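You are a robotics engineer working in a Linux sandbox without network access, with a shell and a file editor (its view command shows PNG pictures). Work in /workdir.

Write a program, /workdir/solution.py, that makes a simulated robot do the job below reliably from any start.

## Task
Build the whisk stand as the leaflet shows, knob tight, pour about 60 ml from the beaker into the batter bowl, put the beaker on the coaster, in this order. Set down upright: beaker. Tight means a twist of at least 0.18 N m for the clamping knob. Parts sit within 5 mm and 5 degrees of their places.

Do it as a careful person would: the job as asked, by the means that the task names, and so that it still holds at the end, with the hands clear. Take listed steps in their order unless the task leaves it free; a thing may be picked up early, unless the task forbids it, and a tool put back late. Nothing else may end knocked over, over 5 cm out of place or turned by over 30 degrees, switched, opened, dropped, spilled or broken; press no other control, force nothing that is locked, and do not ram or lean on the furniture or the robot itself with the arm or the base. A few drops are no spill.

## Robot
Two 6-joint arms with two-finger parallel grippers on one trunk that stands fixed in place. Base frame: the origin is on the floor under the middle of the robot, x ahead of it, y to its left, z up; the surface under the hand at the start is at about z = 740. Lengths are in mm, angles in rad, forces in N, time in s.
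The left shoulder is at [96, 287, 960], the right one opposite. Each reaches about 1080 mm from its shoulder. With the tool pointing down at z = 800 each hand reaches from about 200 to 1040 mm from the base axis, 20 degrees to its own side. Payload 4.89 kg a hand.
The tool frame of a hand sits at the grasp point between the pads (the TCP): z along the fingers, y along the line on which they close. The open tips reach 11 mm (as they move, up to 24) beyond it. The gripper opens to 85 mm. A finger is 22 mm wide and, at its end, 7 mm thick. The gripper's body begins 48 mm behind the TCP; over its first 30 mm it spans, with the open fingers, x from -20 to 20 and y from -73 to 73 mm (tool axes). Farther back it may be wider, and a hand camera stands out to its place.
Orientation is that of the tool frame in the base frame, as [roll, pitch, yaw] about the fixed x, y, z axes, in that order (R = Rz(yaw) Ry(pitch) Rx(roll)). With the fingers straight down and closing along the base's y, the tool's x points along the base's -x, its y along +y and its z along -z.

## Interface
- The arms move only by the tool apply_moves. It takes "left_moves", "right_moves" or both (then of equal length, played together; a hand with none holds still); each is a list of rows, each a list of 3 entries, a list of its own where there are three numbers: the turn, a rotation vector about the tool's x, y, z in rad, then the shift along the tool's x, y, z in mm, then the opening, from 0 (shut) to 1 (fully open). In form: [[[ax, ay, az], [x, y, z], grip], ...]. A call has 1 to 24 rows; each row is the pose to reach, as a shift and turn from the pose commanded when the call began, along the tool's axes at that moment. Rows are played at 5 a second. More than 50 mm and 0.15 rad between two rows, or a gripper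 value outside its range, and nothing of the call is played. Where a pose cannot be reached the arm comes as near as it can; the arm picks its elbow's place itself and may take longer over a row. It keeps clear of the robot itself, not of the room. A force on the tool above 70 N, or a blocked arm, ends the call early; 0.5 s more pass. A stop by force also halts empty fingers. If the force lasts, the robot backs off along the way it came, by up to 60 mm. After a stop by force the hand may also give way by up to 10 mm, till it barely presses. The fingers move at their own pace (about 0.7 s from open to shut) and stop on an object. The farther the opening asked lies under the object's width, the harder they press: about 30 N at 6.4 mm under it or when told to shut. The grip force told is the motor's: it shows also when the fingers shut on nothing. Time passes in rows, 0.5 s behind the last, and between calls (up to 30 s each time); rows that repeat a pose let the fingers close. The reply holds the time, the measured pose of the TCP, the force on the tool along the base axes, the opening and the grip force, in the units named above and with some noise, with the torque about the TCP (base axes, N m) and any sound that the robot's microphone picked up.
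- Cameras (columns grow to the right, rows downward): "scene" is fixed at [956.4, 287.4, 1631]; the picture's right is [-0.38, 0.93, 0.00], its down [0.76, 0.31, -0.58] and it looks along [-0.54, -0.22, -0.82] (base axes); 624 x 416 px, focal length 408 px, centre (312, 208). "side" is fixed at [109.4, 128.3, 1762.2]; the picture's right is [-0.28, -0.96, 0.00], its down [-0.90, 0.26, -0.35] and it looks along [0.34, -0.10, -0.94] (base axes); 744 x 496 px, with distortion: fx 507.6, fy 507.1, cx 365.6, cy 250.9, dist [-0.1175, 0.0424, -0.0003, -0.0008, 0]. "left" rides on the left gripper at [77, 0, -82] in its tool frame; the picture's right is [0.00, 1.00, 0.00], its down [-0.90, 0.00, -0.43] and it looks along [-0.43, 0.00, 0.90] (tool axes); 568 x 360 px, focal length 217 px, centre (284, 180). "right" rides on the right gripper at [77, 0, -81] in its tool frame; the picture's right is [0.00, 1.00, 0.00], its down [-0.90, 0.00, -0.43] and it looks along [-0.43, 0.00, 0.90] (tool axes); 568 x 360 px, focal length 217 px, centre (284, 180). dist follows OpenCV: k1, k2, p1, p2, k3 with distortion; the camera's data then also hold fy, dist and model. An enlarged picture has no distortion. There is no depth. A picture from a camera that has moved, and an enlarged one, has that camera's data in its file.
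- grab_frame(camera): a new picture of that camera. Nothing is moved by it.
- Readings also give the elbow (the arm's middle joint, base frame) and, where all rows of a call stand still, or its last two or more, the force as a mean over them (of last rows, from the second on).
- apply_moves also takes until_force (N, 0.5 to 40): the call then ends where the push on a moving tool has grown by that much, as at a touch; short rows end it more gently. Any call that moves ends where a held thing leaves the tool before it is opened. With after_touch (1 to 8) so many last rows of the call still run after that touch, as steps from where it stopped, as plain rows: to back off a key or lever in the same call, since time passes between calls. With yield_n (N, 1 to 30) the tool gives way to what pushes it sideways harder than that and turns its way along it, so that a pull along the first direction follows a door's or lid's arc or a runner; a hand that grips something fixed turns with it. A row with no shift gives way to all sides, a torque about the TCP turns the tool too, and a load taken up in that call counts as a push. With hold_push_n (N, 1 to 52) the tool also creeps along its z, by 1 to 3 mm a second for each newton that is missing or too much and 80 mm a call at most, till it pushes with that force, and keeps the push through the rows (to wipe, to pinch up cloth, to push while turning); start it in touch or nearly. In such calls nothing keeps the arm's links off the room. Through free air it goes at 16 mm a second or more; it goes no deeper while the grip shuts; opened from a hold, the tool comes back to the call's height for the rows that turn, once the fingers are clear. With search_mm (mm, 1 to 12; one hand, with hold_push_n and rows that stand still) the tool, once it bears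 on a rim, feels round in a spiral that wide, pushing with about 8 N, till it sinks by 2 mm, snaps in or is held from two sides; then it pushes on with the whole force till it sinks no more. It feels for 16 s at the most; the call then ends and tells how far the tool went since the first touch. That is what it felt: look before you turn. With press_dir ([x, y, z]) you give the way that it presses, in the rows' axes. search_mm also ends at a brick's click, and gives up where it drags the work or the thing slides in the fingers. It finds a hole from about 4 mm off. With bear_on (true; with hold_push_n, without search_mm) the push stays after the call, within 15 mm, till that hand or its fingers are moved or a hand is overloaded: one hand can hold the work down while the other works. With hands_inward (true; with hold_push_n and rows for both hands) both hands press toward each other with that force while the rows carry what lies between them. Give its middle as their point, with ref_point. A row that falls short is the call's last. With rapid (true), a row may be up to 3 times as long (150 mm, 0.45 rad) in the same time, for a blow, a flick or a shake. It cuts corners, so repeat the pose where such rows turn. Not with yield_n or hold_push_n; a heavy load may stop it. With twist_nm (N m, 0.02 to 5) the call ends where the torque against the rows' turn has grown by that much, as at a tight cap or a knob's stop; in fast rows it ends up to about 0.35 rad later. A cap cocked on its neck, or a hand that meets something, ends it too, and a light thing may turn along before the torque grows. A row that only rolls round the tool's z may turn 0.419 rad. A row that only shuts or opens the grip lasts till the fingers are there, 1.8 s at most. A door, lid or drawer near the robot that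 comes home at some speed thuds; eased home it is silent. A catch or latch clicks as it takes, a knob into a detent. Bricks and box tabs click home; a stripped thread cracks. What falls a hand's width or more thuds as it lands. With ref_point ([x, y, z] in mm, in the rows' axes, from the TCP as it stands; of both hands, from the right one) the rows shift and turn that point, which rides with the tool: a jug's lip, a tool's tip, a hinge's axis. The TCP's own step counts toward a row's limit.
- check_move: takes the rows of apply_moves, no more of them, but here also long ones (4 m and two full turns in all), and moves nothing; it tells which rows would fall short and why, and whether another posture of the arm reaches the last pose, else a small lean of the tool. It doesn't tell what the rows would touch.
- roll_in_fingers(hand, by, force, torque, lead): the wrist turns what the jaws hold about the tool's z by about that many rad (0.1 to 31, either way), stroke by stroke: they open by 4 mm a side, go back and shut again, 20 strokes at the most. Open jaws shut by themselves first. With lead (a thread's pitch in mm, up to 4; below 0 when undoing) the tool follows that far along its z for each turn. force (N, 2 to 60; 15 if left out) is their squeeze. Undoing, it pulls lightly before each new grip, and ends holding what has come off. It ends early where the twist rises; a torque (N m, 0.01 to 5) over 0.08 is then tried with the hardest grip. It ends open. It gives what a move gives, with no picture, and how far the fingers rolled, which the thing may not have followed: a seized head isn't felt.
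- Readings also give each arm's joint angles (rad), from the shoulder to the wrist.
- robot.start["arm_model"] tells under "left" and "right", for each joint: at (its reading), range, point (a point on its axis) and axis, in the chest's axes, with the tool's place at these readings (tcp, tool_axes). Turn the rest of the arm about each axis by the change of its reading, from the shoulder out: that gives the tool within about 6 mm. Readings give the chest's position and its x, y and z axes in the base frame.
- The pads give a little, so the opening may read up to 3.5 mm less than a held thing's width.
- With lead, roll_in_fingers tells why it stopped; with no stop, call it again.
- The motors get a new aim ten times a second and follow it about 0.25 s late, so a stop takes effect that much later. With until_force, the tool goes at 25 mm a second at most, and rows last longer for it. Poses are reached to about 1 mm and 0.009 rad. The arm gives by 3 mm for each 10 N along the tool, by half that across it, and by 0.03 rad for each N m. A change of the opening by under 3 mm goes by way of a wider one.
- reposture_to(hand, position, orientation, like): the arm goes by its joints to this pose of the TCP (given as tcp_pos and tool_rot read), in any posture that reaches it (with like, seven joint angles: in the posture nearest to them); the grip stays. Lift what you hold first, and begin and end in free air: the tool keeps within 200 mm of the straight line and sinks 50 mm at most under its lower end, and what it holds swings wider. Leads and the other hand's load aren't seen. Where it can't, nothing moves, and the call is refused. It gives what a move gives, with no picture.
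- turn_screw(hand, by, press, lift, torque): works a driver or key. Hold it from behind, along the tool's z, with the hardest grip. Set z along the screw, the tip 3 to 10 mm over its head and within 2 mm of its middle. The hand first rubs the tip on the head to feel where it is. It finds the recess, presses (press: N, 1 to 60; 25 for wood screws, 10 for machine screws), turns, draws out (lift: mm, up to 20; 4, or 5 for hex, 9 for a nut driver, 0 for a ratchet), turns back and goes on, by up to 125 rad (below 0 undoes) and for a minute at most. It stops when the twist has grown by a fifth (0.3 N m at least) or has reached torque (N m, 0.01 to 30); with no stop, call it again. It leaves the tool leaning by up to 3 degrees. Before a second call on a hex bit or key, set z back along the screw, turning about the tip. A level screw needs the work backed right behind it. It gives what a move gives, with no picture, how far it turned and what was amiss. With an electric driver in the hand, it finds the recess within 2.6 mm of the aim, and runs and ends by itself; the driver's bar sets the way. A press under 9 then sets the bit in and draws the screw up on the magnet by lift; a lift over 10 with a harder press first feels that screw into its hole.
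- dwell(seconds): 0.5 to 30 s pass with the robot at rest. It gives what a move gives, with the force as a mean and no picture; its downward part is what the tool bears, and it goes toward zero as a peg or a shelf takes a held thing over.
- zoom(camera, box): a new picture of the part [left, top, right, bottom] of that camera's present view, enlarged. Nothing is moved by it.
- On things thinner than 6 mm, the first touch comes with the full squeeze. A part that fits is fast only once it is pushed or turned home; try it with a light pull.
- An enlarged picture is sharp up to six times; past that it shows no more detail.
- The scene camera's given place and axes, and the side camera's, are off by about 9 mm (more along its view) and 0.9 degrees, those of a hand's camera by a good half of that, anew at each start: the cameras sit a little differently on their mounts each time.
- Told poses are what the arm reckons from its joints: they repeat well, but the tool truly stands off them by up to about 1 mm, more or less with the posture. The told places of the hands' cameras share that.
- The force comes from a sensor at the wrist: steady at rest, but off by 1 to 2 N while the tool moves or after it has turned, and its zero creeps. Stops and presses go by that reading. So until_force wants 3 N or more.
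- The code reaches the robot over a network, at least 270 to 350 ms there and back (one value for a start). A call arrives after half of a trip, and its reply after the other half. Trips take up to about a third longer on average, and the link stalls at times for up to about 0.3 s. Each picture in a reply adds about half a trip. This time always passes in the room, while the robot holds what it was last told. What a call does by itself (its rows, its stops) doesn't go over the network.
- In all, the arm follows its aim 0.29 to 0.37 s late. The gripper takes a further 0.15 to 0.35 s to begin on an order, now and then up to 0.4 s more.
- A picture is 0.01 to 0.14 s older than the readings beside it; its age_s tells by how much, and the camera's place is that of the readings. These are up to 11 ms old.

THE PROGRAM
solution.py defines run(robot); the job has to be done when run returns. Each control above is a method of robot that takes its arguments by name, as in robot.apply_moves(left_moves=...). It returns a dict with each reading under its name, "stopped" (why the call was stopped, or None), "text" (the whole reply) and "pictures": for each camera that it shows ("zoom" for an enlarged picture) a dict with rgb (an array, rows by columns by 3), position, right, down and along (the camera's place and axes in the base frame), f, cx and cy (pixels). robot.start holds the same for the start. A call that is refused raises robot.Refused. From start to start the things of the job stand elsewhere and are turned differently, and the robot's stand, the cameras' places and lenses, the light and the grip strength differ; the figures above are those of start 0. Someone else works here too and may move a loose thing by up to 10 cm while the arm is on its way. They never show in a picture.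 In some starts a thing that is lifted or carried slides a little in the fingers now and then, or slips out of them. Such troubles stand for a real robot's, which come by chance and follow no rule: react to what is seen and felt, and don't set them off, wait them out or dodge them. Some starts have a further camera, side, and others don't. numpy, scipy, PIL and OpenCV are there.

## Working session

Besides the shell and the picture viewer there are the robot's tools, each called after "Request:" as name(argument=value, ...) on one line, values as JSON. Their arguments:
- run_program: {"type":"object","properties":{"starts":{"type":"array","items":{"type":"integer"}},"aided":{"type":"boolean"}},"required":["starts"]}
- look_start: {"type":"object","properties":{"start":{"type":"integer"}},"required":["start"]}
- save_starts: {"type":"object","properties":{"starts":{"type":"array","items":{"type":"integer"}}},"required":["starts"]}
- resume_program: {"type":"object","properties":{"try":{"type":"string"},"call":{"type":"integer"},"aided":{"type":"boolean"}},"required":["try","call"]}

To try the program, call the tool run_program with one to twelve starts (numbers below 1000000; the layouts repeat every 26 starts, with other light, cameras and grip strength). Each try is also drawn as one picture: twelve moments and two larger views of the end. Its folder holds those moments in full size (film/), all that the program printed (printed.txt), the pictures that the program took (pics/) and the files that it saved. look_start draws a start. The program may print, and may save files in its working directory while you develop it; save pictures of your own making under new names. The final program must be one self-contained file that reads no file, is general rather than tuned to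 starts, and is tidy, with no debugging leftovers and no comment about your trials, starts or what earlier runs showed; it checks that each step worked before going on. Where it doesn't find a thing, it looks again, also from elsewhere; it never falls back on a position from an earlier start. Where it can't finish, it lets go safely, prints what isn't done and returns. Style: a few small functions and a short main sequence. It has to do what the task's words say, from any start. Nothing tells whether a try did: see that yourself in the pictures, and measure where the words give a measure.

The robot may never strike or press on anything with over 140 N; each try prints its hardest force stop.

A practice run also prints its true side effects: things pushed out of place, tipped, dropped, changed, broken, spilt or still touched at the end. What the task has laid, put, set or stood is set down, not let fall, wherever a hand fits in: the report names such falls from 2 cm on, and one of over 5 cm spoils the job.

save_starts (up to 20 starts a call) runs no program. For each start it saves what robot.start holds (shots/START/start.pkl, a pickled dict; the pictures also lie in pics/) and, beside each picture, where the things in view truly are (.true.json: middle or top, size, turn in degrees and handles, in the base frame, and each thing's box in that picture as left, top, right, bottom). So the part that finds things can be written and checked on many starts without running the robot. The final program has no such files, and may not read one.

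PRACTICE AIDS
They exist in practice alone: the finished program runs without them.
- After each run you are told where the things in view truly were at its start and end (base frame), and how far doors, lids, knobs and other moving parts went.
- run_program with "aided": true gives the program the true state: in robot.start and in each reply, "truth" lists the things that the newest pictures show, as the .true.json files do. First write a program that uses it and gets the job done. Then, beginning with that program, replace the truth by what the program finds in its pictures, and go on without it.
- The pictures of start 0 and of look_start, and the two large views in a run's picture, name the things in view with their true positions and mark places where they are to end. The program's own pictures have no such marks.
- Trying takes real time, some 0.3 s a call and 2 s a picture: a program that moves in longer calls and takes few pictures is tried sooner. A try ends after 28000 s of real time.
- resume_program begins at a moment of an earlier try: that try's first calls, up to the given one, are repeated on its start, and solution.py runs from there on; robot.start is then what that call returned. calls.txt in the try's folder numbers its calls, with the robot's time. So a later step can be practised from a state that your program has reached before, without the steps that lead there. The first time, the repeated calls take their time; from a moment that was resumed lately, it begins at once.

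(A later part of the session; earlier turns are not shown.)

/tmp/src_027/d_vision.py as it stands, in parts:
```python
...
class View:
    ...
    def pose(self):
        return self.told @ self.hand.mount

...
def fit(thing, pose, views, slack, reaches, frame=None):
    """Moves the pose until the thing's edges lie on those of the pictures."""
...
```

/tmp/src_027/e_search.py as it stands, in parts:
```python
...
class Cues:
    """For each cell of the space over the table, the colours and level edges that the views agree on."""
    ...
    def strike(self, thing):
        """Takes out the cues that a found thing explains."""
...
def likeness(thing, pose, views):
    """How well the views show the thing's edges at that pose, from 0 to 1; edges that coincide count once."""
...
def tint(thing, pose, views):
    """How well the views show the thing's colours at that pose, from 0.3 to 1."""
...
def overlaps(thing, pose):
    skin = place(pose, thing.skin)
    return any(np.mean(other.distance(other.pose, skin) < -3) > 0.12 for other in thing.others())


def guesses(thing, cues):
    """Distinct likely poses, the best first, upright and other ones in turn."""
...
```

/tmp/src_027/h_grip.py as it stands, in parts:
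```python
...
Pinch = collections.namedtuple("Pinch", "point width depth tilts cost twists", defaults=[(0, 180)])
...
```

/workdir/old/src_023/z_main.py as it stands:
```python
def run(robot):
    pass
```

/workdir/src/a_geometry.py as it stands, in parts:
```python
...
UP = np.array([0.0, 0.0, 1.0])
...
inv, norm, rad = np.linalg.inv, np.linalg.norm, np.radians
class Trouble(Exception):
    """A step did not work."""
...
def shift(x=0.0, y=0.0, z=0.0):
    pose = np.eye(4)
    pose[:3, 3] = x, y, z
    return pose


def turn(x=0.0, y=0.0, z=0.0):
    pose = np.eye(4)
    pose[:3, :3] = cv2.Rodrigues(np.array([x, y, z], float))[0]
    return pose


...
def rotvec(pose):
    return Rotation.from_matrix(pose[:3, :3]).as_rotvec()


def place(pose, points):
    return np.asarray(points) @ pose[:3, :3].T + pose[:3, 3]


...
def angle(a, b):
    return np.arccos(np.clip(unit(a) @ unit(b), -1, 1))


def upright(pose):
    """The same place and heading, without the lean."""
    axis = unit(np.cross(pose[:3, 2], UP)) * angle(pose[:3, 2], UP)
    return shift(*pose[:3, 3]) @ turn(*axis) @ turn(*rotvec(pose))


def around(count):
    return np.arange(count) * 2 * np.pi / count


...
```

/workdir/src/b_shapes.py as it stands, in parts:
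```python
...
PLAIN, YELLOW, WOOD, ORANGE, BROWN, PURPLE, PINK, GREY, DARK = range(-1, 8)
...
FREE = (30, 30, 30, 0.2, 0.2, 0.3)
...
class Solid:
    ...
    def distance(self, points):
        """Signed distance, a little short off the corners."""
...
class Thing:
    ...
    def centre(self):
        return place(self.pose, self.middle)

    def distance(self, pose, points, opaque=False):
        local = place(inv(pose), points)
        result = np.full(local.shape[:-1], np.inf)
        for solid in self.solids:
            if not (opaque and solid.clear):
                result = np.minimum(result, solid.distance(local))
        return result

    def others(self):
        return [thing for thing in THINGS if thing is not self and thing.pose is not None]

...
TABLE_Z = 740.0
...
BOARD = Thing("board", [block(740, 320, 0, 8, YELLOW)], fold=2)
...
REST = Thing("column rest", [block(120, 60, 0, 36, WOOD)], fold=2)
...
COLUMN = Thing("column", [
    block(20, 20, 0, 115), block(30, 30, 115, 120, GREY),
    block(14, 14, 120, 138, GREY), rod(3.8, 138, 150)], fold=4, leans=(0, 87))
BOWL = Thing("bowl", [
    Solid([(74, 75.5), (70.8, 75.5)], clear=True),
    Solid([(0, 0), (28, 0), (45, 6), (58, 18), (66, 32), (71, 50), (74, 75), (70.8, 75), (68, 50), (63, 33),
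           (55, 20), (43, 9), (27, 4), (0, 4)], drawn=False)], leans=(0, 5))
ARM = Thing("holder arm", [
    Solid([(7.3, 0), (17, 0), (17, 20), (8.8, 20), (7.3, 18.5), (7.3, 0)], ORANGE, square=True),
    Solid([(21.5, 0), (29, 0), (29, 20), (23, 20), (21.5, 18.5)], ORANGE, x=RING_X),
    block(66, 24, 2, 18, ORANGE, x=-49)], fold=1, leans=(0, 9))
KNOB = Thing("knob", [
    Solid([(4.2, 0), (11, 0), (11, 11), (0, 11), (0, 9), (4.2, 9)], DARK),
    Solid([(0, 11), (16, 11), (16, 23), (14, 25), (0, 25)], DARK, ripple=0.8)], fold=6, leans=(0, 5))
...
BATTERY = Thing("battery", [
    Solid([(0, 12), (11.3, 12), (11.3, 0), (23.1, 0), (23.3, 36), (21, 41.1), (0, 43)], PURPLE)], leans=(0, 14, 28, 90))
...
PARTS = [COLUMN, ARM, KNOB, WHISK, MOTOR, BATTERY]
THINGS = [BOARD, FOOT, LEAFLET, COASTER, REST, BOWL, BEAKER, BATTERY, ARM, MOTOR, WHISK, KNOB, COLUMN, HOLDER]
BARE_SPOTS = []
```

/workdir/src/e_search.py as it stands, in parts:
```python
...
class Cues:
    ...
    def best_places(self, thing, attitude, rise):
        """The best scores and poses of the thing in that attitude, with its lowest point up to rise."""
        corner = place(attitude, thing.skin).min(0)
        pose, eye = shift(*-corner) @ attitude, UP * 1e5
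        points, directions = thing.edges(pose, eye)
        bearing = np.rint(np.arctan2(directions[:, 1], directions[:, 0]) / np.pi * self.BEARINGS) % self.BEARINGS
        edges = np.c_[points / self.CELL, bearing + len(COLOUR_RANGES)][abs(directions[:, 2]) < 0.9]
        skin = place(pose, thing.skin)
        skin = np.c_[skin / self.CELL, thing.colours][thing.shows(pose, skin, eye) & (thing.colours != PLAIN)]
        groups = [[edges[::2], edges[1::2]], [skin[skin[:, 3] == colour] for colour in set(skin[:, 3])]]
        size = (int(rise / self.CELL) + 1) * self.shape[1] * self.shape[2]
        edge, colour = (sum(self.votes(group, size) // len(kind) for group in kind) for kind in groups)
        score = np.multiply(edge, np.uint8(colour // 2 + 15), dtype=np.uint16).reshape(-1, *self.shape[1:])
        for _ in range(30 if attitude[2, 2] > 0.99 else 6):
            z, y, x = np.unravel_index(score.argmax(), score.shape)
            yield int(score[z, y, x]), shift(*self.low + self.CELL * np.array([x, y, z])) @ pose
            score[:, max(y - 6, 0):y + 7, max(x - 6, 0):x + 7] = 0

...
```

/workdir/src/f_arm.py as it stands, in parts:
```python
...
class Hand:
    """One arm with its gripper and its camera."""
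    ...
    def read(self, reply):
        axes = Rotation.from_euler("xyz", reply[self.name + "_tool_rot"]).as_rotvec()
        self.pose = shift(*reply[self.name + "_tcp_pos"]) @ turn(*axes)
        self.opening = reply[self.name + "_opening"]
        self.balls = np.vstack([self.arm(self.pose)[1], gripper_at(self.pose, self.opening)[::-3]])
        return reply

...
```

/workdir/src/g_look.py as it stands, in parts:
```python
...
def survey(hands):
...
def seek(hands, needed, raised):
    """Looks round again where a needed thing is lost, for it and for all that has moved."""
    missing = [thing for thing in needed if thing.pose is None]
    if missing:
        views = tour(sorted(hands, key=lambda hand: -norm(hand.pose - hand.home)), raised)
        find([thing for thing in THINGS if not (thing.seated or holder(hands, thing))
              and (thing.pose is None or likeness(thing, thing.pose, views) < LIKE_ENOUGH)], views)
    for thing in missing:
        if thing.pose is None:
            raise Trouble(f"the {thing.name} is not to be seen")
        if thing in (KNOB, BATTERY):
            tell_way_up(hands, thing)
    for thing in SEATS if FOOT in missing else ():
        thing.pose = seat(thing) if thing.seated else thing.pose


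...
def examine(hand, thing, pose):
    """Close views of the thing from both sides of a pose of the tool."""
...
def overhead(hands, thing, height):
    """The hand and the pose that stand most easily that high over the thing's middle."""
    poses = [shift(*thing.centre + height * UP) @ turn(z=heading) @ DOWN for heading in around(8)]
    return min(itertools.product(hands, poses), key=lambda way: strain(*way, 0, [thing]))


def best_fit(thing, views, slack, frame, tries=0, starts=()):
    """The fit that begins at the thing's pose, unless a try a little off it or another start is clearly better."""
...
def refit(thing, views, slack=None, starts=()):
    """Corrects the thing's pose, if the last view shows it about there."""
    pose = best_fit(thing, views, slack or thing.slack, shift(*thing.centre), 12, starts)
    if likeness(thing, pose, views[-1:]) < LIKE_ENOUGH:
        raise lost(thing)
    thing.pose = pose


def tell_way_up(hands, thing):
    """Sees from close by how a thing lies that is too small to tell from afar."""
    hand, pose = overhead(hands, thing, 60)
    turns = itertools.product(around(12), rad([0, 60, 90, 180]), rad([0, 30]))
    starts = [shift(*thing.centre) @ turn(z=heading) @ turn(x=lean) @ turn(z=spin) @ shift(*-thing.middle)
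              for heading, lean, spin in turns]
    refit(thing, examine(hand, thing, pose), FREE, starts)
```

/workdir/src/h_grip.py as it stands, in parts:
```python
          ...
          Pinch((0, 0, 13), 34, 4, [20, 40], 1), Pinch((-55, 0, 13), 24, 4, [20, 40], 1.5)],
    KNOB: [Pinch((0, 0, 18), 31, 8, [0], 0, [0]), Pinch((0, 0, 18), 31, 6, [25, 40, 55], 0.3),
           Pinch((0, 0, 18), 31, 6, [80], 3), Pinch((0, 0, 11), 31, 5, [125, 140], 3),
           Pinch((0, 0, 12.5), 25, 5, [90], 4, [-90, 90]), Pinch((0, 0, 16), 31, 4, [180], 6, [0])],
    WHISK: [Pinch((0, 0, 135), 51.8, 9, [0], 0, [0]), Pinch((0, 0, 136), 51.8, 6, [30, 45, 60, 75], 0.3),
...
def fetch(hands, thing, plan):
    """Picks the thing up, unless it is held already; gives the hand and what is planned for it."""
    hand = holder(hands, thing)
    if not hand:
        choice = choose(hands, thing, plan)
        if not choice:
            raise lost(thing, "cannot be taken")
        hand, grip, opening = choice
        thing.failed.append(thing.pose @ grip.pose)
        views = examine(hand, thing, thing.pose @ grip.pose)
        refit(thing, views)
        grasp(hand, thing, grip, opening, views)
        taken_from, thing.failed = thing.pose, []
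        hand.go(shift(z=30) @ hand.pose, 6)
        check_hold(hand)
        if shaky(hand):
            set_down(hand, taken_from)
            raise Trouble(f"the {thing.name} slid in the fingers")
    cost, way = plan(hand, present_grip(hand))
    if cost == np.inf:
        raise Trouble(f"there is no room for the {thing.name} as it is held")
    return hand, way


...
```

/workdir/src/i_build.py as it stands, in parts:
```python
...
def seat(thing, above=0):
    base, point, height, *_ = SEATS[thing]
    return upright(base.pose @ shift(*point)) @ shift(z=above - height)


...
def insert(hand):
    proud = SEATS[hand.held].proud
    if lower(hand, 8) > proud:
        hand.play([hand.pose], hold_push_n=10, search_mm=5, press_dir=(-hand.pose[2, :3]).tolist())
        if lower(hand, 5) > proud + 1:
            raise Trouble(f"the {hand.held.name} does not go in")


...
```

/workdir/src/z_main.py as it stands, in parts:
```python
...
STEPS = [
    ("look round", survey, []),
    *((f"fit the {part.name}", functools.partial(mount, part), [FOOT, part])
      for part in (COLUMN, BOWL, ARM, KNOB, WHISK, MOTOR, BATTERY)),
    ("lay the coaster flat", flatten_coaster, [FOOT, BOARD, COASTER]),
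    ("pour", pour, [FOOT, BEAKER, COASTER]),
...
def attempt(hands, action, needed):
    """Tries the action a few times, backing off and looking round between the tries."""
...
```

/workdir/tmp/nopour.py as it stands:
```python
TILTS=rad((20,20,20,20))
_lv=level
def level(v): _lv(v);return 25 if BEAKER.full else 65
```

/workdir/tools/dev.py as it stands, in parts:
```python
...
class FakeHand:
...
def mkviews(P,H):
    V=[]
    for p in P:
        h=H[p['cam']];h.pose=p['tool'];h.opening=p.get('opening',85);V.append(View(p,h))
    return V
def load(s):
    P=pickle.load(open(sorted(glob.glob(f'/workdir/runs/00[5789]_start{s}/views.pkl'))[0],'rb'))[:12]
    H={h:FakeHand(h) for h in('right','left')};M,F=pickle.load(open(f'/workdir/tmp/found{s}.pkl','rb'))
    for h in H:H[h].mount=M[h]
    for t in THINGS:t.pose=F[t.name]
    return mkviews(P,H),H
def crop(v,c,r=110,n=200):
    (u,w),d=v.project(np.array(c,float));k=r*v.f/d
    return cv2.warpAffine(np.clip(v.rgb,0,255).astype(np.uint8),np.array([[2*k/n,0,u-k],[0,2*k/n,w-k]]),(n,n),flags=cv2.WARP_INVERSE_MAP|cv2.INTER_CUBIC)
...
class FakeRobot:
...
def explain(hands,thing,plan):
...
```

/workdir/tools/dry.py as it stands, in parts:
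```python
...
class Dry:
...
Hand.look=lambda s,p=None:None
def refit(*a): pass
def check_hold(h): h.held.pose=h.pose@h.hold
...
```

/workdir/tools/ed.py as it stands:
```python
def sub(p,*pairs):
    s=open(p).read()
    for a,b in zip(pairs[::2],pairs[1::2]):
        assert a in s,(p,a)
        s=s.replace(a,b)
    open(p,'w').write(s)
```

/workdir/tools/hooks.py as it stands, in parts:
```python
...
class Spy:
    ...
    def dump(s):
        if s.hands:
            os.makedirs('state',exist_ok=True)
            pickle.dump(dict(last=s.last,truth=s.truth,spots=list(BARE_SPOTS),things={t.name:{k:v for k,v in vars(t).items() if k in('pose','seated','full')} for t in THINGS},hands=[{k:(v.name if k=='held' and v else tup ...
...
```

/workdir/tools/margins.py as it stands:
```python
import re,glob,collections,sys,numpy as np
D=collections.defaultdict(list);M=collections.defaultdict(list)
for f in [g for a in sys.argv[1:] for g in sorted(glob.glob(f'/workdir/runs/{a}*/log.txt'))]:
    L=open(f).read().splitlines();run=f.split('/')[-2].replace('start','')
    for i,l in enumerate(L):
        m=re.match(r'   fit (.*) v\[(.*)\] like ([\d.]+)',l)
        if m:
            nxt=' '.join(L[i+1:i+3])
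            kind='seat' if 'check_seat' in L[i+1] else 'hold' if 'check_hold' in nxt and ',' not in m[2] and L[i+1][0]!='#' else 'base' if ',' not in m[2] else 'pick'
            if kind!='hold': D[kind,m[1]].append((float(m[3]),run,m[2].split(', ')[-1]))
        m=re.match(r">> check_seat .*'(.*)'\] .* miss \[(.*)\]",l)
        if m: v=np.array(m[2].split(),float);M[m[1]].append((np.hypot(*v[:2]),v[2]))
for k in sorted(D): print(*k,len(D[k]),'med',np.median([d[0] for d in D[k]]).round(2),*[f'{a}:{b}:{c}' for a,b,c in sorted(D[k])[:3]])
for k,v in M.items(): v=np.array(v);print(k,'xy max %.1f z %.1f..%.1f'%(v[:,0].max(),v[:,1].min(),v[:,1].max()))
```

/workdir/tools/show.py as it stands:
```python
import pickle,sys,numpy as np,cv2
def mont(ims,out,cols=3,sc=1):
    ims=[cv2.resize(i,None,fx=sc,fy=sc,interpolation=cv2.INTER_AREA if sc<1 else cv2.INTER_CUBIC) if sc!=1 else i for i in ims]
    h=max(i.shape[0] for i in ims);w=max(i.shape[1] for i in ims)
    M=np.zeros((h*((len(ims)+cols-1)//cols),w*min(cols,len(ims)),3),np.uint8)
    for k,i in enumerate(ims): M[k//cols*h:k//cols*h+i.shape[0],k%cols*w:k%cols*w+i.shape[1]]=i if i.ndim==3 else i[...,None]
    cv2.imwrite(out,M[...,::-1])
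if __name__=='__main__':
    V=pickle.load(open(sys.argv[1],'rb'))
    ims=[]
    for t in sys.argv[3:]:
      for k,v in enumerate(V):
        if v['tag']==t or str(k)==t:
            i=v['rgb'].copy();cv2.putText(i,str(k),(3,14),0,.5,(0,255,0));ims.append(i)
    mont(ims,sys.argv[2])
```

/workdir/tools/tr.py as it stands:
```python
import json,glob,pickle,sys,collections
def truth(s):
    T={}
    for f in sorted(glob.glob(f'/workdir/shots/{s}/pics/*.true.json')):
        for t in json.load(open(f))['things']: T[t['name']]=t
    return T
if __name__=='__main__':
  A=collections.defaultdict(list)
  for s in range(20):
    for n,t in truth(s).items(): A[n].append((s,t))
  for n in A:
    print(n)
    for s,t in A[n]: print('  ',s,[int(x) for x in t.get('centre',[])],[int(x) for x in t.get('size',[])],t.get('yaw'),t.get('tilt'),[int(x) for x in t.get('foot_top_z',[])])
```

View /workdir/runs/028_start21/film.png

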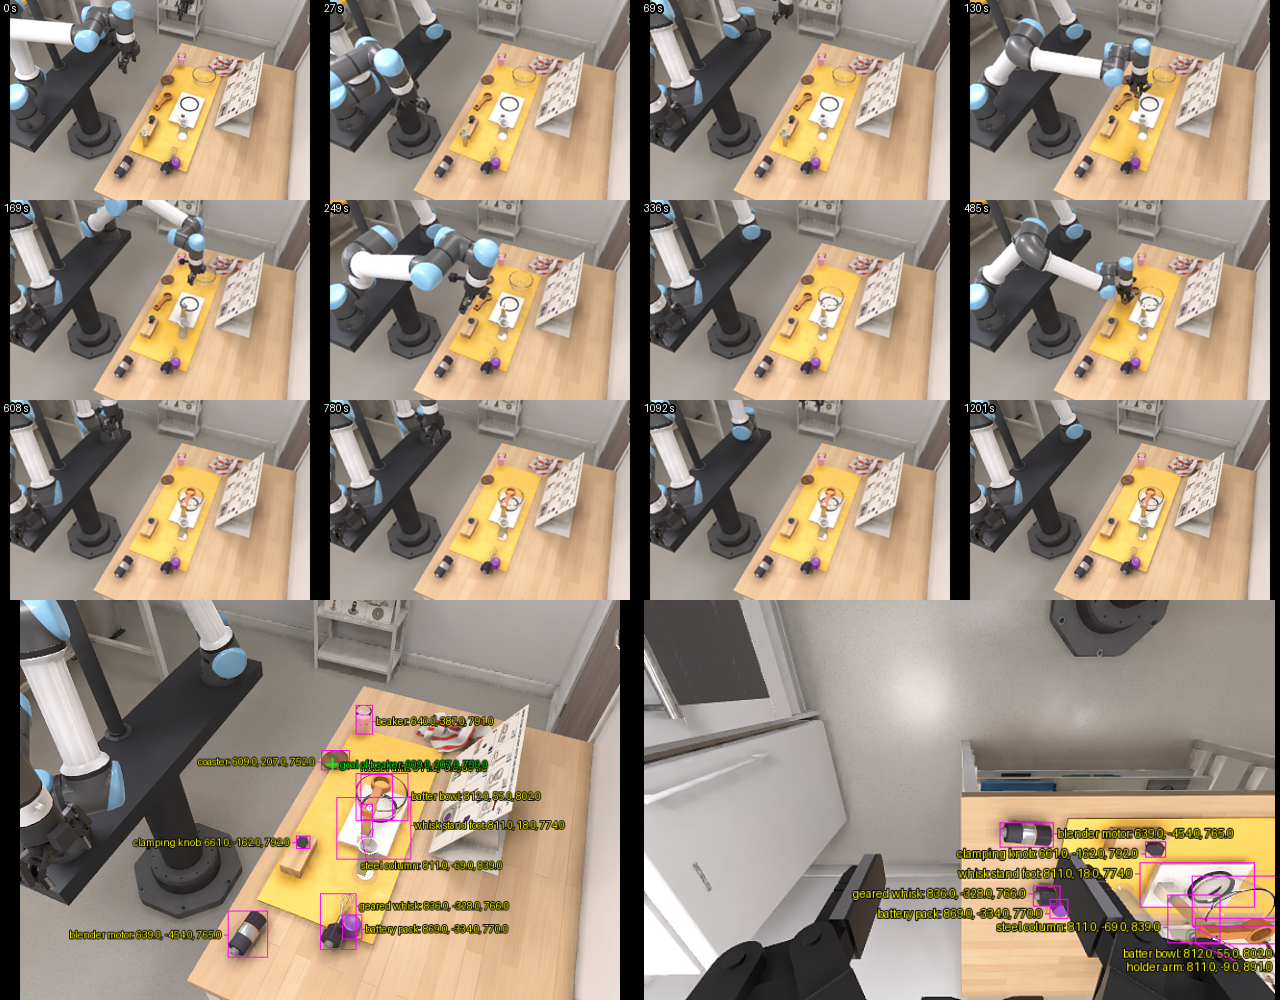

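```bash
cd /workdir && cat >> tools/dev.py <<'E'
import json
def pics(run,lo=1,hi=10**6,zoom=False):
    P=[];B={}
    for n in('left','right'):
        st=pickle.load(open('/workdir/shots/0/start.pkl','rb'));B[n]=Hand(FakeRobot(st),n).bracket
    for f in sorted(glob.glob(f'/workdir/runs/{run}/pics/*.json')):
        b=os.path.basename(f)[:-5]
        if 'true' in b: continue
        n,cam=b.split('_')[:2]
        if not lo<=int(n)<=hi or ('zoom' in b)!=bool(zoom): continue
        if zoom: cam=zoom
        if cam not in B: continue
        p=json.load(open(f));p['rgb']=cv2.imread(f[:-4]+'png')[...,::-1];p['cam']=cam;p['n']=int(n)
        p['tool']=shift(*p['position'])@turn(*rotvec(np.column_stack([p[k] for k in('right','down','along')])))@inv(B[cam]);P.append(p)
    return P
E
cat > tmp/s1.py <<'E'
exec(open('/workdir/tools/dev.py').read())
run=sys.argv[1];s=run.split('start')[1]
P=pics(run)[:12];H={h:FakeHand(h) for h in('right','left')};V=mkviews(P,H)
def tour(*a): return V
survey(list(H.values()))
for t in THINGS: print(t.name,None if t.pose is None else (t.centre.round(),round(np.degrees(angle(t.pose[:3,2],UP))),round(likeness(t,t.pose,V),2),round(tint(t,t.pose,V),2)))
pickle.dump(({h:H[h].mount for h in H},{t.name:t.pose for t in THINGS}),open(f'/workdir/tmp/found{s}.pkl','wb'))
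pickle.dump(list(BARE_SPOTS),open(f'/workdir/tmp/spots{s}.pkl','wb'))
E
python3 tmp/s1.py 028_start21 | sed 's/np.float[0-9]*//g;s/array//'; cat > tmp/s2.py <<'E'
exec(open('/workdir/tools/dev.py').read())
M,F=pickle.load(open('/workdir/tmp/found21.pkl','rb'));H={h:FakeHand(h) for h in('right','left')}
for h in H:H[h].mount=M[h]
P=pics('028_start21');V=mkviews(P[:12]+P[-12:],H)
mont([crop(v,(661,-162,792),50,150) for v in V],'/workdir/tmp/a.png',12)
E
python3 tmp/s2.py
```

```text
board (([772.,  20., 744.]), 0, (0.74), 1)
foot (([811.,  17., 774.]), 0, (0.65), 1)
leaflet (([1059.,  177.,  875.]), 60, (0.88), 1)
coaster (([609., 208., 753.]), 10, (0.81), 1)
column rest (([ 661., -190.,  767.]), 0, (0.73), 1)
bowl (([832., 275., 786.]), 0, (0.79), 1)
beaker (([641., 387., 793.]), 1, (0.57), 1)
battery (([ 870., -335.,  769.]), 1, (0.65), (0.88))
holder arm (([655.,  19., 760.]), 0, (0.66), (0.93))
motor (([ 640., -454.,  764.]), 90, (0.77), 1)
whisk (([ 837., -328.,  765.]), 91, (0.47), 1)
knob (([ 659., -151.,  797.]), 1, (0.61), (0.93))
column (([ 683., -293.,  823.]), 0, (0.58), 1)
whisk holder (([ 849., -166.,  815.]), 0, (0.33), 1)
```

View /workdir/tmp/a.png

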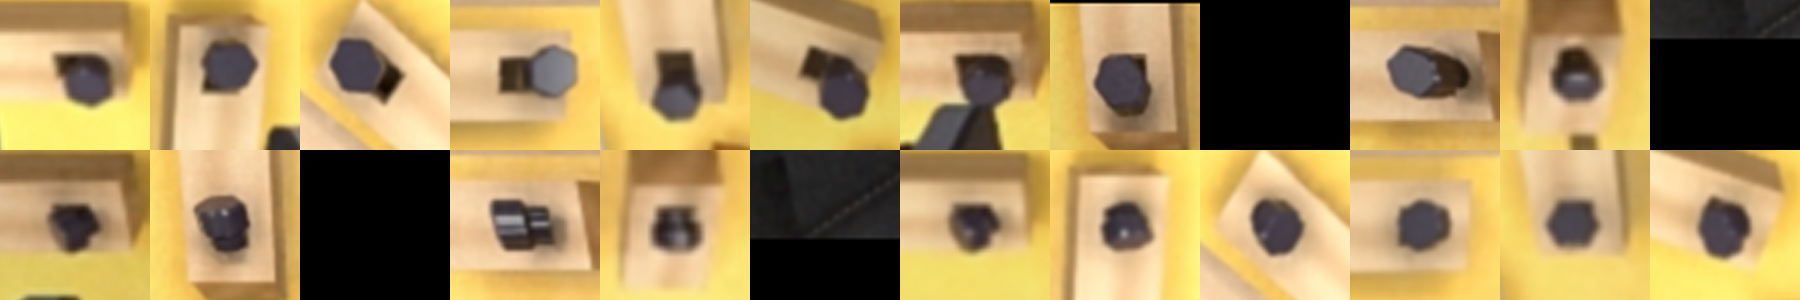

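```bash
cd /workdir && cat > tmp/s2.py <<'E'
exec(open('/workdir/tools/dev.py').read())
M,F=pickle.load(open('/workdir/tmp/found21.pkl','rb'));H={h:FakeHand(h) for h in('right','left')}
for h in H:H[h].mount=M[h]
for t in THINGS:t.pose=F[t.name]
P=pics('028_start21')
print([p['n'] for p in P[::12]])
I=[crop(mkviews([p],H)[0],(661,-162,792),50,150) for p in P[2::12]][:12]
for t in (COLUMN,BOWL,ARM): t.pose=seat(t)
for k in (0,1,2):
    V=mkviews(P[len(P)-12*k-12:len(P)-12*k],H);KNOB.pose=None
    cues=Cues(V)
    for t in THINGS[1:]:
        if t.pose is not None: cues.strike(t)
    for i,g in enumerate(guesses(KNOB,cues)):
        if norm(place(g,KNOB.middle)-(661,-162,792))<25:
            p=fit(KNOB,g,V,KNOB.slack,(7,5,3,2));print(i,place(p,KNOB.middle),np.degrees(angle(p[:3,2],UP)),overlaps(KNOB,p),likeness(KNOB,p,V),tint(KNOB,p,V))
            KNOB.pose=p;p=best_fit(KNOB,V,FREE,shift(*KNOB.centre),12);print('   ',place(p,KNOB.middle),np.degrees(angle(p[:3,2],UP)),overlaps(KNOB,p),likeness(KNOB,p,V),tint(KNOB,p,V))
mont(I,'/workdir/tmp/a.png',12)
E
python3 tmp/s2.py
```

```text
[4, 88, 158, 215, 244, 272, 300, 328, 355, 383, 410]
0 [ 661.72 -162.57  787.86] 11.046754868351266 True 0.5370939163736511 1
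    [ 660.88 -161.68  792.87] 48.831173844190175 False 0.5926677328703176 1
0 [ 661.82 -162.63  788.74] 10.94198283749858 True 0.5028366467564523 1
    [ 661.92 -162.67  788.62] 12.284811564474497 True 0.5066689579479209 1
0 [ 661.87 -162.41  787.81] 12.941718283948845 True 0.5451002677104719 0.9975274730265284
    [ 660.87 -161.58  793.11] 49.05775083521705 False 0.5880589705418121 1
```

View /workdir/tmp/a.png

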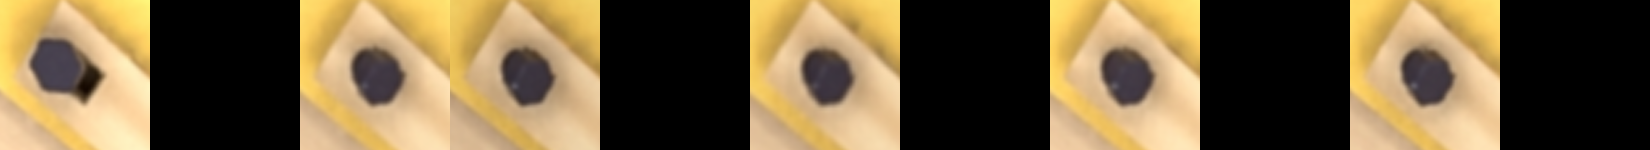

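```bash
cd /workdir && for s in 20 23 24; do grep -n -B3 -A3 dwell runs/028_start$s/calls.txt | tr '\n' ' '; echo; ls runs/028_start$s/pics/*.png | tail -9 | xargs -n1 basename | tr '\n' ' '; echo; done; python3 - <<'E'
import sys,glob,cv2
sys.path.insert(0,'/workdir/tools')
from show import mont
I=[]
for s in (20,23,24):
    F=sorted(glob.glob(f'/workdir/runs/028_start{s}/pics/*zoom*.png'))
    I+=[cv2.resize(cv2.imread(f)[...,::-1],None,fx=.8,fy=.8) for f in (F[-7],F[-6],F[-5],F[-3])]
mont(I,'/workdir/tmp/a.png',4)
E
```

```text
218-218 718.5 s apply_moves 219-219 718.8 s zoom 220-220 725.0 s apply_moves 221:221 730.8 s dwell 222-222 736.2 s apply_moves 223-223 736.5 s zoom 224-224 742.5 s apply_moves 
249_zoom.png 253_zoom.png 257_zoom.png 262_zoom.png 264_zoom.png 265_zoom.png 267_zoom.png 273_zoom.png 275_zoom.png 
255-255 843.1 s apply_moves 256-256 843.5 s zoom 257-257 849.6 s apply_moves 258:258 855.4 s dwell 259-259 860.7 s apply_moves 260-260 861.0 s zoom 261-261 868.1 s apply_moves 
289_zoom.png 293_zoom.png 296_zoom.png 300_zoom.png 304_zoom.png 305_zoom.png 307_zoom.png 313_zoom.png 315_zoom.png 
253-253 861.0 s apply_moves 254-254 861.4 s zoom 255-255 867.9 s apply_moves 256:256 873.8 s dwell 257-257 879.2 s apply_moves 258-258 879.6 s zoom 259-259 886.9 s apply_moves 
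288_zoom.png 293_zoom.png 297_zoom.png 301_zoom.png 306_zoom.png 307_zoom.png 309_zoom.png 315_zoom.png 317_zoom.png 
```

View /workdir/tmp/a.png

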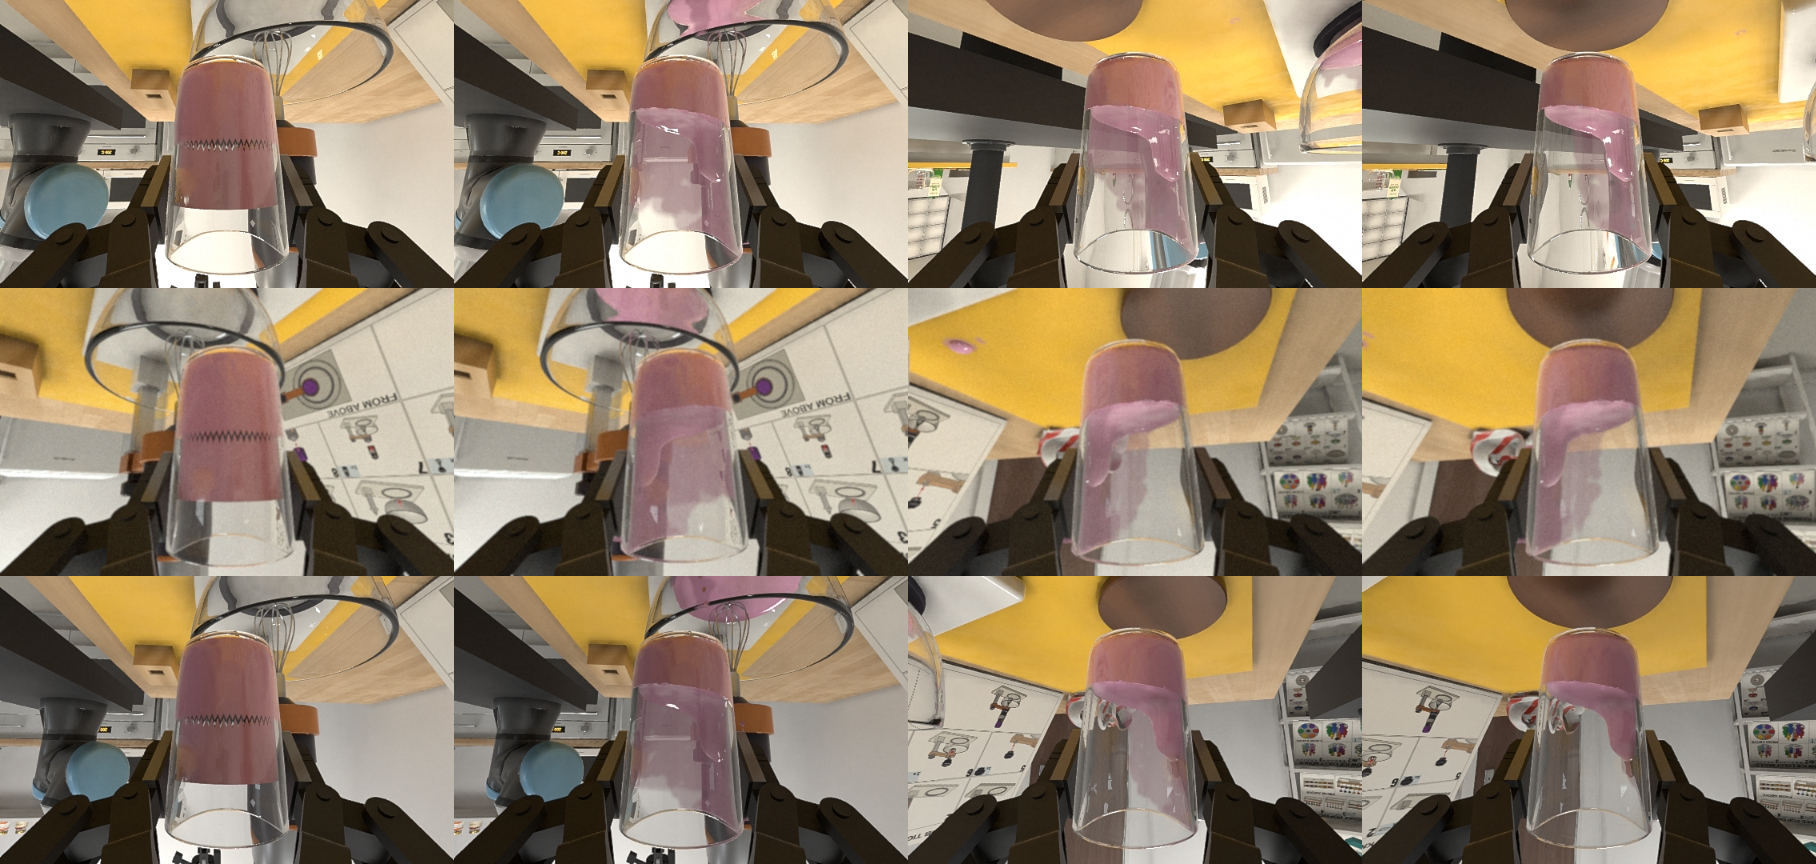

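```bash
cd /workdir && python3 - <<'E'
import pickle,glob,os
for r in sorted(glob.glob('runs/027*')+glob.glob('runs/024*')+glob.glob('runs/021*')):
    n=max(int(os.path.basename(f)[:-4]) for f in glob.glob(r+'/state/*'))
    T=pickle.load(open(f'{r}/state/{n}.pkl','rb'))['truth']
    print(r,[{k:v for k,v in T[x].items() if k not in('name','centre','size','yaw','box','top','boxes')} for x in('beaker','batter bowl') if x in T],open(r+'/printed.txt').read().split('About')[-1][:7])
E
```

```text
Traceback (most recent call last):
  File "<stdin>", line 4, in <module>
KeyError: 'truth'
```

```bash
cd /workdir && python3 - <<'E'
import pickle,glob,os
for r in sorted(glob.glob('runs/027*'))[:2]:
    n=max(int(os.path.basename(f)[:-4]) for f in glob.glob(r+'/state/*'))
    T=pickle.load(open(f'{r}/state/{n}.pkl','rb')).get('truth',{})
    print(r,[T[x] for x in('beaker','batter bowl') if x in T],open(r+'/printed.txt').read().split('About')[-1][:7])
E
tail -22 runs/021_start0/solution.py; cat runs/021_start0/printed.txt | cut -c1-200; grep "^#" runs/021_start0/log.txt | cut -c1-200; head -30 tmp/p3.py
```

```text
runs/027_start10 [{'name': 'beaker', 'centre': [339.0, 161.0, 799.0], 'size': [55.0, 54.0, 85.0], 'yaw': 69.0, 'tilt': 0, 'foot_top_z': [756.0, 841.0]}, {'name': 'batter bowl', 'centre': [494.0, -12.0, 802.0], 'size': [148.0, 148.0, 76.0], 'yaw': -155.0, 'tilt': 0, 'foot_top_z': [764.0, 840.0]}]  60 ml 
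runs/027_start11 [{'name': 'beaker', 'centre': [271.0, 208.0, 799.0], 'size': [55.0, 54.0, 85.0], 'yaw': -10.0, 'tilt': 0, 'foot_top_z': [757.0, 842.0]}, {'name': 'batter bowl', 'centre': [462.0, 55.0, 802.0], 'size': [148.0, 148.0, 76.0], 'yaw': 110.0, 'tilt': 0, 'foot_top_z': [764.0, 840.0]}]  58 ml 
    global SPY
    SPY=Spy(robot)
    if 'arm_model' in robot.start and robot.start.get('clock',1)==0: pickle.dump(dict(robot.start),open('start.pkl','wb'))
    try: globals().get('trial',_run)(SPY)
    except Exception: log(traceback.format_exc());print(traceback.format_exc()[-150:])
    SPY.dump();log('end',SPY.clock,'cpu',time.process_time())
def trial(robot):
    num=int(os.path.basename(os.getcwd())[:3])
    top,wait={21:(102,5),22:(108,5),23:(96,12),24:(102,12)}[num]
    hands=restore(robot,'019_start0',194)
    hand,r=hands
    plan=rad([0,30,-147.1]);hold=hand.hold
    tool=lambda t:shift(0,150,0)@pouring(plan,rad(t))@inv(hold)
    travel(r,lookout(r,380,-100,960,45,40))
    def side():
        r.look(np.array([[550,290,780.],[550,290,940]]))
    hand.play([tool(t) for t in np.linspace(0,top,21)[1:]])
    robot.dwell(seconds=wait)
    hand.play([tool(t) for t in np.linspace(top,0,21)[1:]])
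    side();close_view(hand,BEAKER)
    robot.dwell(seconds=4);side()
    check_hold(hand,Grip(0,53,20,0))
#195 648s apply r n=24 g=70  p=[534.2, 68.4, 1127.1] F=[-0.1, 0.9, -0.7] M=[-0.07, -0.06, -0.08] op=70.3 
#196 651s apply r n=10 g=70  p=[458.8, 178.8, 946.7] F=[-0.3, 2.1, -0.1] M=[-0.22, -0.04, -0.16] op=70.3 
#197 656s apply l n=21 g=0  p=[551.8, 310.2, 897.8] F=[1.8, 2.9, -5.5] M=[-0.01, 0.48, 0.54] op=52.9 
#198 662s dwell r n= g=-1 {'seconds': 5} p=[458.8, 178.8, 946.8] F=[-0.6, 1.4, -0.4] M=[-0.12, -0.07, -0.13] op=70.3 
#199 667s apply l n=21 g=0  p=[546.0, 319.2, 923.7] F=[0.6, -0.4, -4.0] M=[-0.32, 0.16, 0.1] op=52.9 
#202 673s dwell r n= g=-1 {'seconds': 4} p=[458.8, 178.8, 946.8] F=[-0.7, 2.1, -0.6] M=[-0.18, -0.12, -0.2] op=70.3 
exec(open('/workdir/tools/dev.py').read())
for s in (0,1,2,3,4,6,7,9,10,11,12,13,16,17,18,19):
    M,F=pickle.load(open(f'/workdir/tmp/found{s}.pkl','rb'))
    for t in THINGS:t.pose=F[t.name]
    L=[]
    for a,b in itertools.permutations(THINGS[1:],2):
        if a in SEATS or a in (BEAKER,COASTER):
            d=b.distance(b.pose,place(a.pose,a.skin)).min()
            if d<10: L.append(f'{a.name}-{b.name} {d:.0f}')
    print(s,'foot',six(FOOT.pose)[[0,1,5]].round(),'whisk lean %.0f'%np.degrees(angle(WHISK.pose[:3,2],UP)),'coaster',place(inv(BOARD.pose),COASTER.pose[:3,3]).round(),'%.0f'%np.degrees(angle(COASTER.pose[:3,2],UP)),L)
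```

```bash
cd /workdir && cat > tools/z.py <<'E'
import sys,glob,cv2,os
sys.path.insert(0,'/workdir/tools')
from show import mont
I=[]
F=sorted(glob.glob(f'/workdir/runs/{sys.argv[1]}/pics/*zoom*.png'))
for f in F[int(sys.argv[2]):int(sys.argv[3])]:
    i=cv2.resize(cv2.imread(f)[...,::-1],None,fx=.55,fy=.55,interpolation=cv2.INTER_AREA);cv2.putText(i,os.path.basename(f)[:3],(3,14),0,.5,(255,0,0));I.append(i)
mont(I,'/workdir/tmp/a.png',6)
E
python3 tools/z.py 028_start39 0 18; sed -n 32,80p runs/028_start39/calls.txt | sed 's/ s apply_moves/m/;s/ s zoom/z/' | tr '\n' ';'
```

```text
32 108.5m;33 108.7 s grab_frame;34 114.4m;35 114.7 s grab_frame;36 119.8m;37 120.1 s grab_frame;38 125.1m;39 125.4 s grab_frame;40 129.5m;41 135.3m;42 136.6m;43 136.8 s grab_frame;44 141.1m;45 141.4 s grab_frame;46 144.7m;47 145.0 s grab_frame;48 150.6m;49 150.9 s grab_frame;50 155.8m;51 156.1 s grab_frame;52 160.9m;53 161.2 s grab_frame;54 196.2m;55 196.6z;56 199.5m;57 199.7z;58 203.1m;59 203.4z;60 207.2m;61 209.2m;62 211.3m;63 211.5z;64 214.0m;65 217.3m;66 219.0m;67 220.7m;68 228.8m;69 232.2m;70 232.5z;71 235.4m;72 235.7z;73 239.0m;74 239.3z;75 243.4m;76 245.3m;77 247.4m;78 247.7z;79 254.6m;80 257.3m;
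```

View /workdir/tmp/a.png

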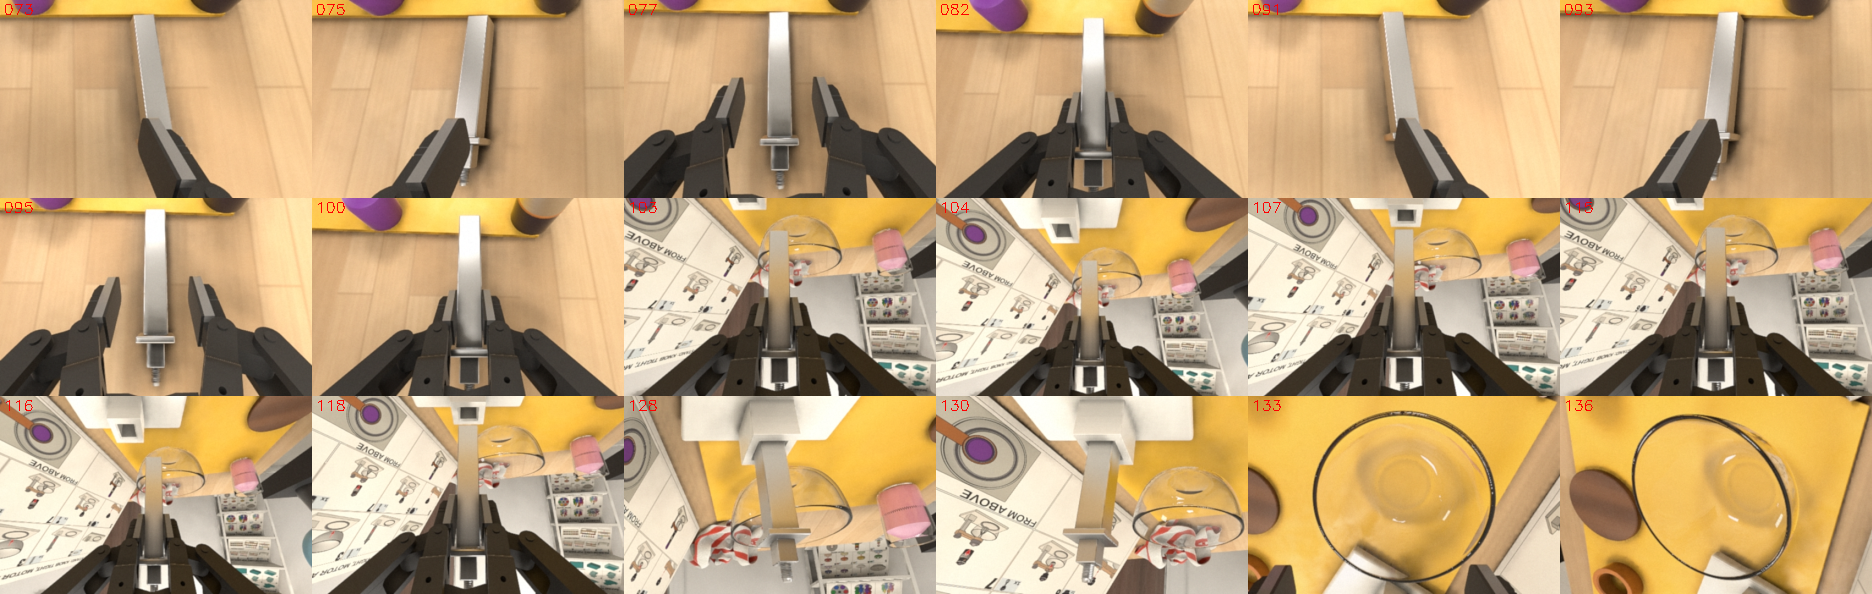

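```bash
cd /workdir && python3 - <<'E'
exec(open('tools/ed.py').read())
sub('src/e_search.py','''    skin = place(pose, thing.skin)
    return any(np.mean(other.distance(other.pose, skin) < -3) > 0.12 for other in thing.others())
''','''    """Whether the thing would stick in another one; it may dip into the hole of the column rest."""
    skin = place(pose, thing.skin)
    return any(np.mean(other.distance(other.pose, skin) < (-13 if other is REST else -3)) > 0.12
               for other in thing.others())
''')
sub('src/g_look.py','''def tell_way_up(hands, thing):
    """Sees from close by how a thing lies that is too small to tell from afar."""
    hand, pose = overhead(hands, thing, 60)
    turns = itertools.product(around(12), rad([0, 60, 90, 180]), rad([0, 30]))
    starts = [shift(*thing.centre) @ turn(z=heading) @ turn(x=lean) @ turn(z=spin) @ shift(*-thing.middle)
              for heading, lean, spin in turns]
    refit(thing, examine(hand, thing, pose), FREE, starts)
''','''def tumbles(thing):
    """Other ways in which a small thing may lie at its place."""
    leans = np.r_[0, np.outer(rad([30, 60, 90, 180]), np.exp(1j * around(12))).ravel()]
    spins = rotvec(upright(thing.pose))[2] + rad([0, 30] if thing.fold else [0])
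    return [shift(*thing.centre) @ turn(lean.real, lean.imag) @ turn(z=spin) @ shift(*-thing.middle)
            for lean in leans for spin in spins if thing in SMALL]


def tell_way_up(hands, thing):
    """Sees from close by how a thing lies that is too small to tell from afar."""
    hand, pose = overhead(hands, thing, 60)
    refit(thing, examine(hand, thing, pose), starts=tumbles(thing))
''','if thing in (KNOB, BATTERY):','if thing in SMALL:')
sub('src/b_shapes.py','THINGS = [BOARD','SMALL = [KNOB, BATTERY]\nTHINGS = [BOARD')
sub('src/h_grip.py','''        thing.failed.append(thing.pose @ grip.pose)
        views = examine(hand, thing, thing.pose @ grip.pose)
        refit(thing, views)
''','''        aim = thing.pose @ grip.pose
        views = examine(hand, thing, aim)
        refit(thing, views, starts=tumbles(thing))
        if norm(rotvec(inv(aim) @ thing.pose @ grip.pose) * [1, 1, 0.5]) > 0.35:
            raise Trouble(f"the {thing.name} has turned")
        thing.failed.append(aim)
''','''Pinch((0, 0, 18), 31, 6, [25, 40, 55], 0.3),
''','''Pinch((0, 0, 18), 31, 6, [25, 40, 55], 0.3),
           Pinch((0, 0, 20), 31, 4, [0, 25, 40], 2),
''')
E
cat > tmp/d3.py <<'E'
LIB=1;exec(open('/workdir/tools/dry.py').read())
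M,F=pickle.load(open('/workdir/tmp/found21.pkl','rb'));BARE_SPOTS[:]=pickle.load(open('/workdir/tmp/spots21.pkl','rb'))
for lean,z in ((49,792.5),(25,790),(0,785.5),(70,795)):
  for head in (0,90,180):
    for t in THINGS:t.pose=F[t.name];t.seated=False;t.failed=[]
    for t in (COLUMN,BOWL,ARM): t.pose=seat(t);t.seated=True
    KNOB.pose=shift(661,-162,z)@turn(z=rad(head))@turn(x=rad(lean))@shift(*-KNOB.middle);OUT=[];SEEN=[]
    R=Dry(pickle.load(open('/workdir/shots/1/start.pkl','rb')));hands=Hand(R,'right'),Hand(R,'left');hands[0].other,hands[1].other=hands[::-1]
    print(lean,head,attempt(hands,*STEPS[4][1:]),' | '.join(OUT)[:200])
E
python3 tmp/d3.py | uniq; tools/mk.sh tmp/nopour.py
```

```text
Traceback (most recent call last):
  File "/workdir/tmp/d3.py", line 9, in <module>
    print(lean,head,attempt(hands,*STEPS[4][1:]),' | '.join(OUT)[:200])
                    ~~~~~~~^^^^^^^^^^^^^^^^^^^^^
  File "<string>", line 18, in attempt
  File "/workdir/src/i_build.py", line 163, in mount
    hand, heading = fetch(hands, thing, plan)
                    ~~~~~^^^^^^^^^^^^^^^^^^^^
  File "/workdir/src/h_grip.py", line 109, in fetch
    refit(thing, views, starts=tumbles(thing))
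    ~~~~~^^^^^^^^^^^^^^^^^^^^^^^^^^^^^^^^^^^^^
TypeError: refit() got an unexpected keyword argument 'starts'
```

```bash
cd /workdir && sed -i 's/def refit(\*a): pass/def refit(*a,**k): pass/' tools/dry.py && python3 tmp/d3.py | uniq
```

```text
49 0 True knob:r t0 4.5+0.6 | knob:r t0 4.5+0.6
Trouble: the knob cannot be taken.Traceback (most recent call last):
    m, n = a.shape[-2:]
    ^^^^
ValueError: not enough values to unpack (expected 2, got 0)

During handling of the above exception, another exception occurred:

Traceback (most recent call last):
  File "/workdir/tmp/d3.py", line 9, in <module>
    print(lean,head,attempt(hands,*STEPS[4][1:]),' | '.join(OUT)[:200])
                    ~~~~~~~^^^^^^^^^^^^^^^^^^^^^
  File "<string>", line 18, in attempt
  File "/workdir/src/i_build.py", line 162, in mount
    make_room(hands, thing, plan)
    ~~~~~~~~~^^^^^^^^^^^^^^^^^^^^
  File "/workdir/src/i_build.py", line 62, in make_room
    if WHISK in loose and thing is not WHISK and min(apart(thing, WHISK), apart(FOOT, WHISK)) < 4:
                                                     ~~~~~^^^^^^^^^^^^^^
  File "/workdir/src/i_build.py", line 53, in apart
    return a.distance(a.pose, place(b.pose, b.skin)).min()
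           ~~~~~~~~~~^^^^^^^^^^^^^^^^^^^^^^^^^^^^^^^
  File "/workdir/src/b_shapes.py", line 135, in distance
    local = place(inv(pose), points)
                  ~~~^^^^^^
numpy.linalg.LinAlgError: 0-dimensional array given. Array must be at least two-dimensional
```

```bash
cd /workdir && cat > tmp/d4.py <<'E'
LIB=1;exec(open('/workdir/tools/dry.py').read())
M,F=pickle.load(open('/workdir/tmp/found21.pkl','rb'));BARE_SPOTS[:]=pickle.load(open('/workdir/tmp/spots21.pkl','rb'))
for t in THINGS:t.pose=F[t.name]
print(np.array(BARE_SPOTS)[:,:2].astype(int).tolist())
KNOB.pose=shift(661,-162,792.5)@turn(z=rad(90))@turn(x=rad(49))@shift(*-KNOB.middle)
R=Dry(pickle.load(open('/workdir/shots/1/start.pkl','rb')));hands=Hand(R,'right'),Hand(R,'left');hands[0].other,hands[1].other=hands[::-1]
explain(hands,KNOB,functools.partial(plan_aside,KNOB))
H={h:FakeHand(h) for h in('right','left')}
for h in H:H[h].mount=M[h]
c=Cues(mkviews(pics('028_start21')[:12],H),low=(130,-900,TABLE_Z),high=(1400,900,TABLE_Z+4))
mont([np.dstack([c.grid[WOOD,0],c.grid[YELLOW,0],c.grid[GREY,0]]).transpose(1,0,2)[::-1,::-1]*36],'tmp/a.png',1)
E
python3 tmp/d4.py
```

```text
[[1026, -412], [1058, -412], [1026, -380], [1058, -380], [1058, -348], [1058, -316], [1058, -284], [1026, -252], [1058, -252], [1026, -220], [1058, -220], [1026, -188], [1058, -188], [1058, -156]]
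EXPLAIN knob [ 651.57 -162.    784.29   38.27   38.27   83.97]
    7.8 column rest[ -7. -19.  20.] right [0.0, 13.0, 35.0, 104.0, 104.0, -38.0] -0.99 0.9
    7.8 column rest[ -7. -19.  20.] left [0.0, 13.0, 35.0, 104.0, 104.0, -38.0] -0.99 inf
    7.8 column rest[  8. -19.  20.] left [0.0, 13.0, 35.0, 104.0, -104.0, 38.0] -0.99 inf
    5.8 column rest[ -7. -19.  20.] right [0.0, 8.0, 38.0, 113.0, 113.0, -25.0] -0.91 0.8
    4.8 column rest[ -7. -19.  20.] right [0.0, 15.0, 28.0, 94.0, -94.0, 49.0] -0.99 1.5
    4.8 column rest[ -7. -19.  20.] left [0.0, 15.0, 28.0, 94.0, -94.0, 49.0] -0.99 inf
    4.8 column rest[  8. -19.  20.] right [0.0, 15.0, 28.0, 94.0, 94.0, -49.0] -0.99 inf
    4.8 column rest[  8. -19.  20.] left [0.0, 15.0, 28.0, 94.0, 94.0, -49.0] -0.99 inf
```

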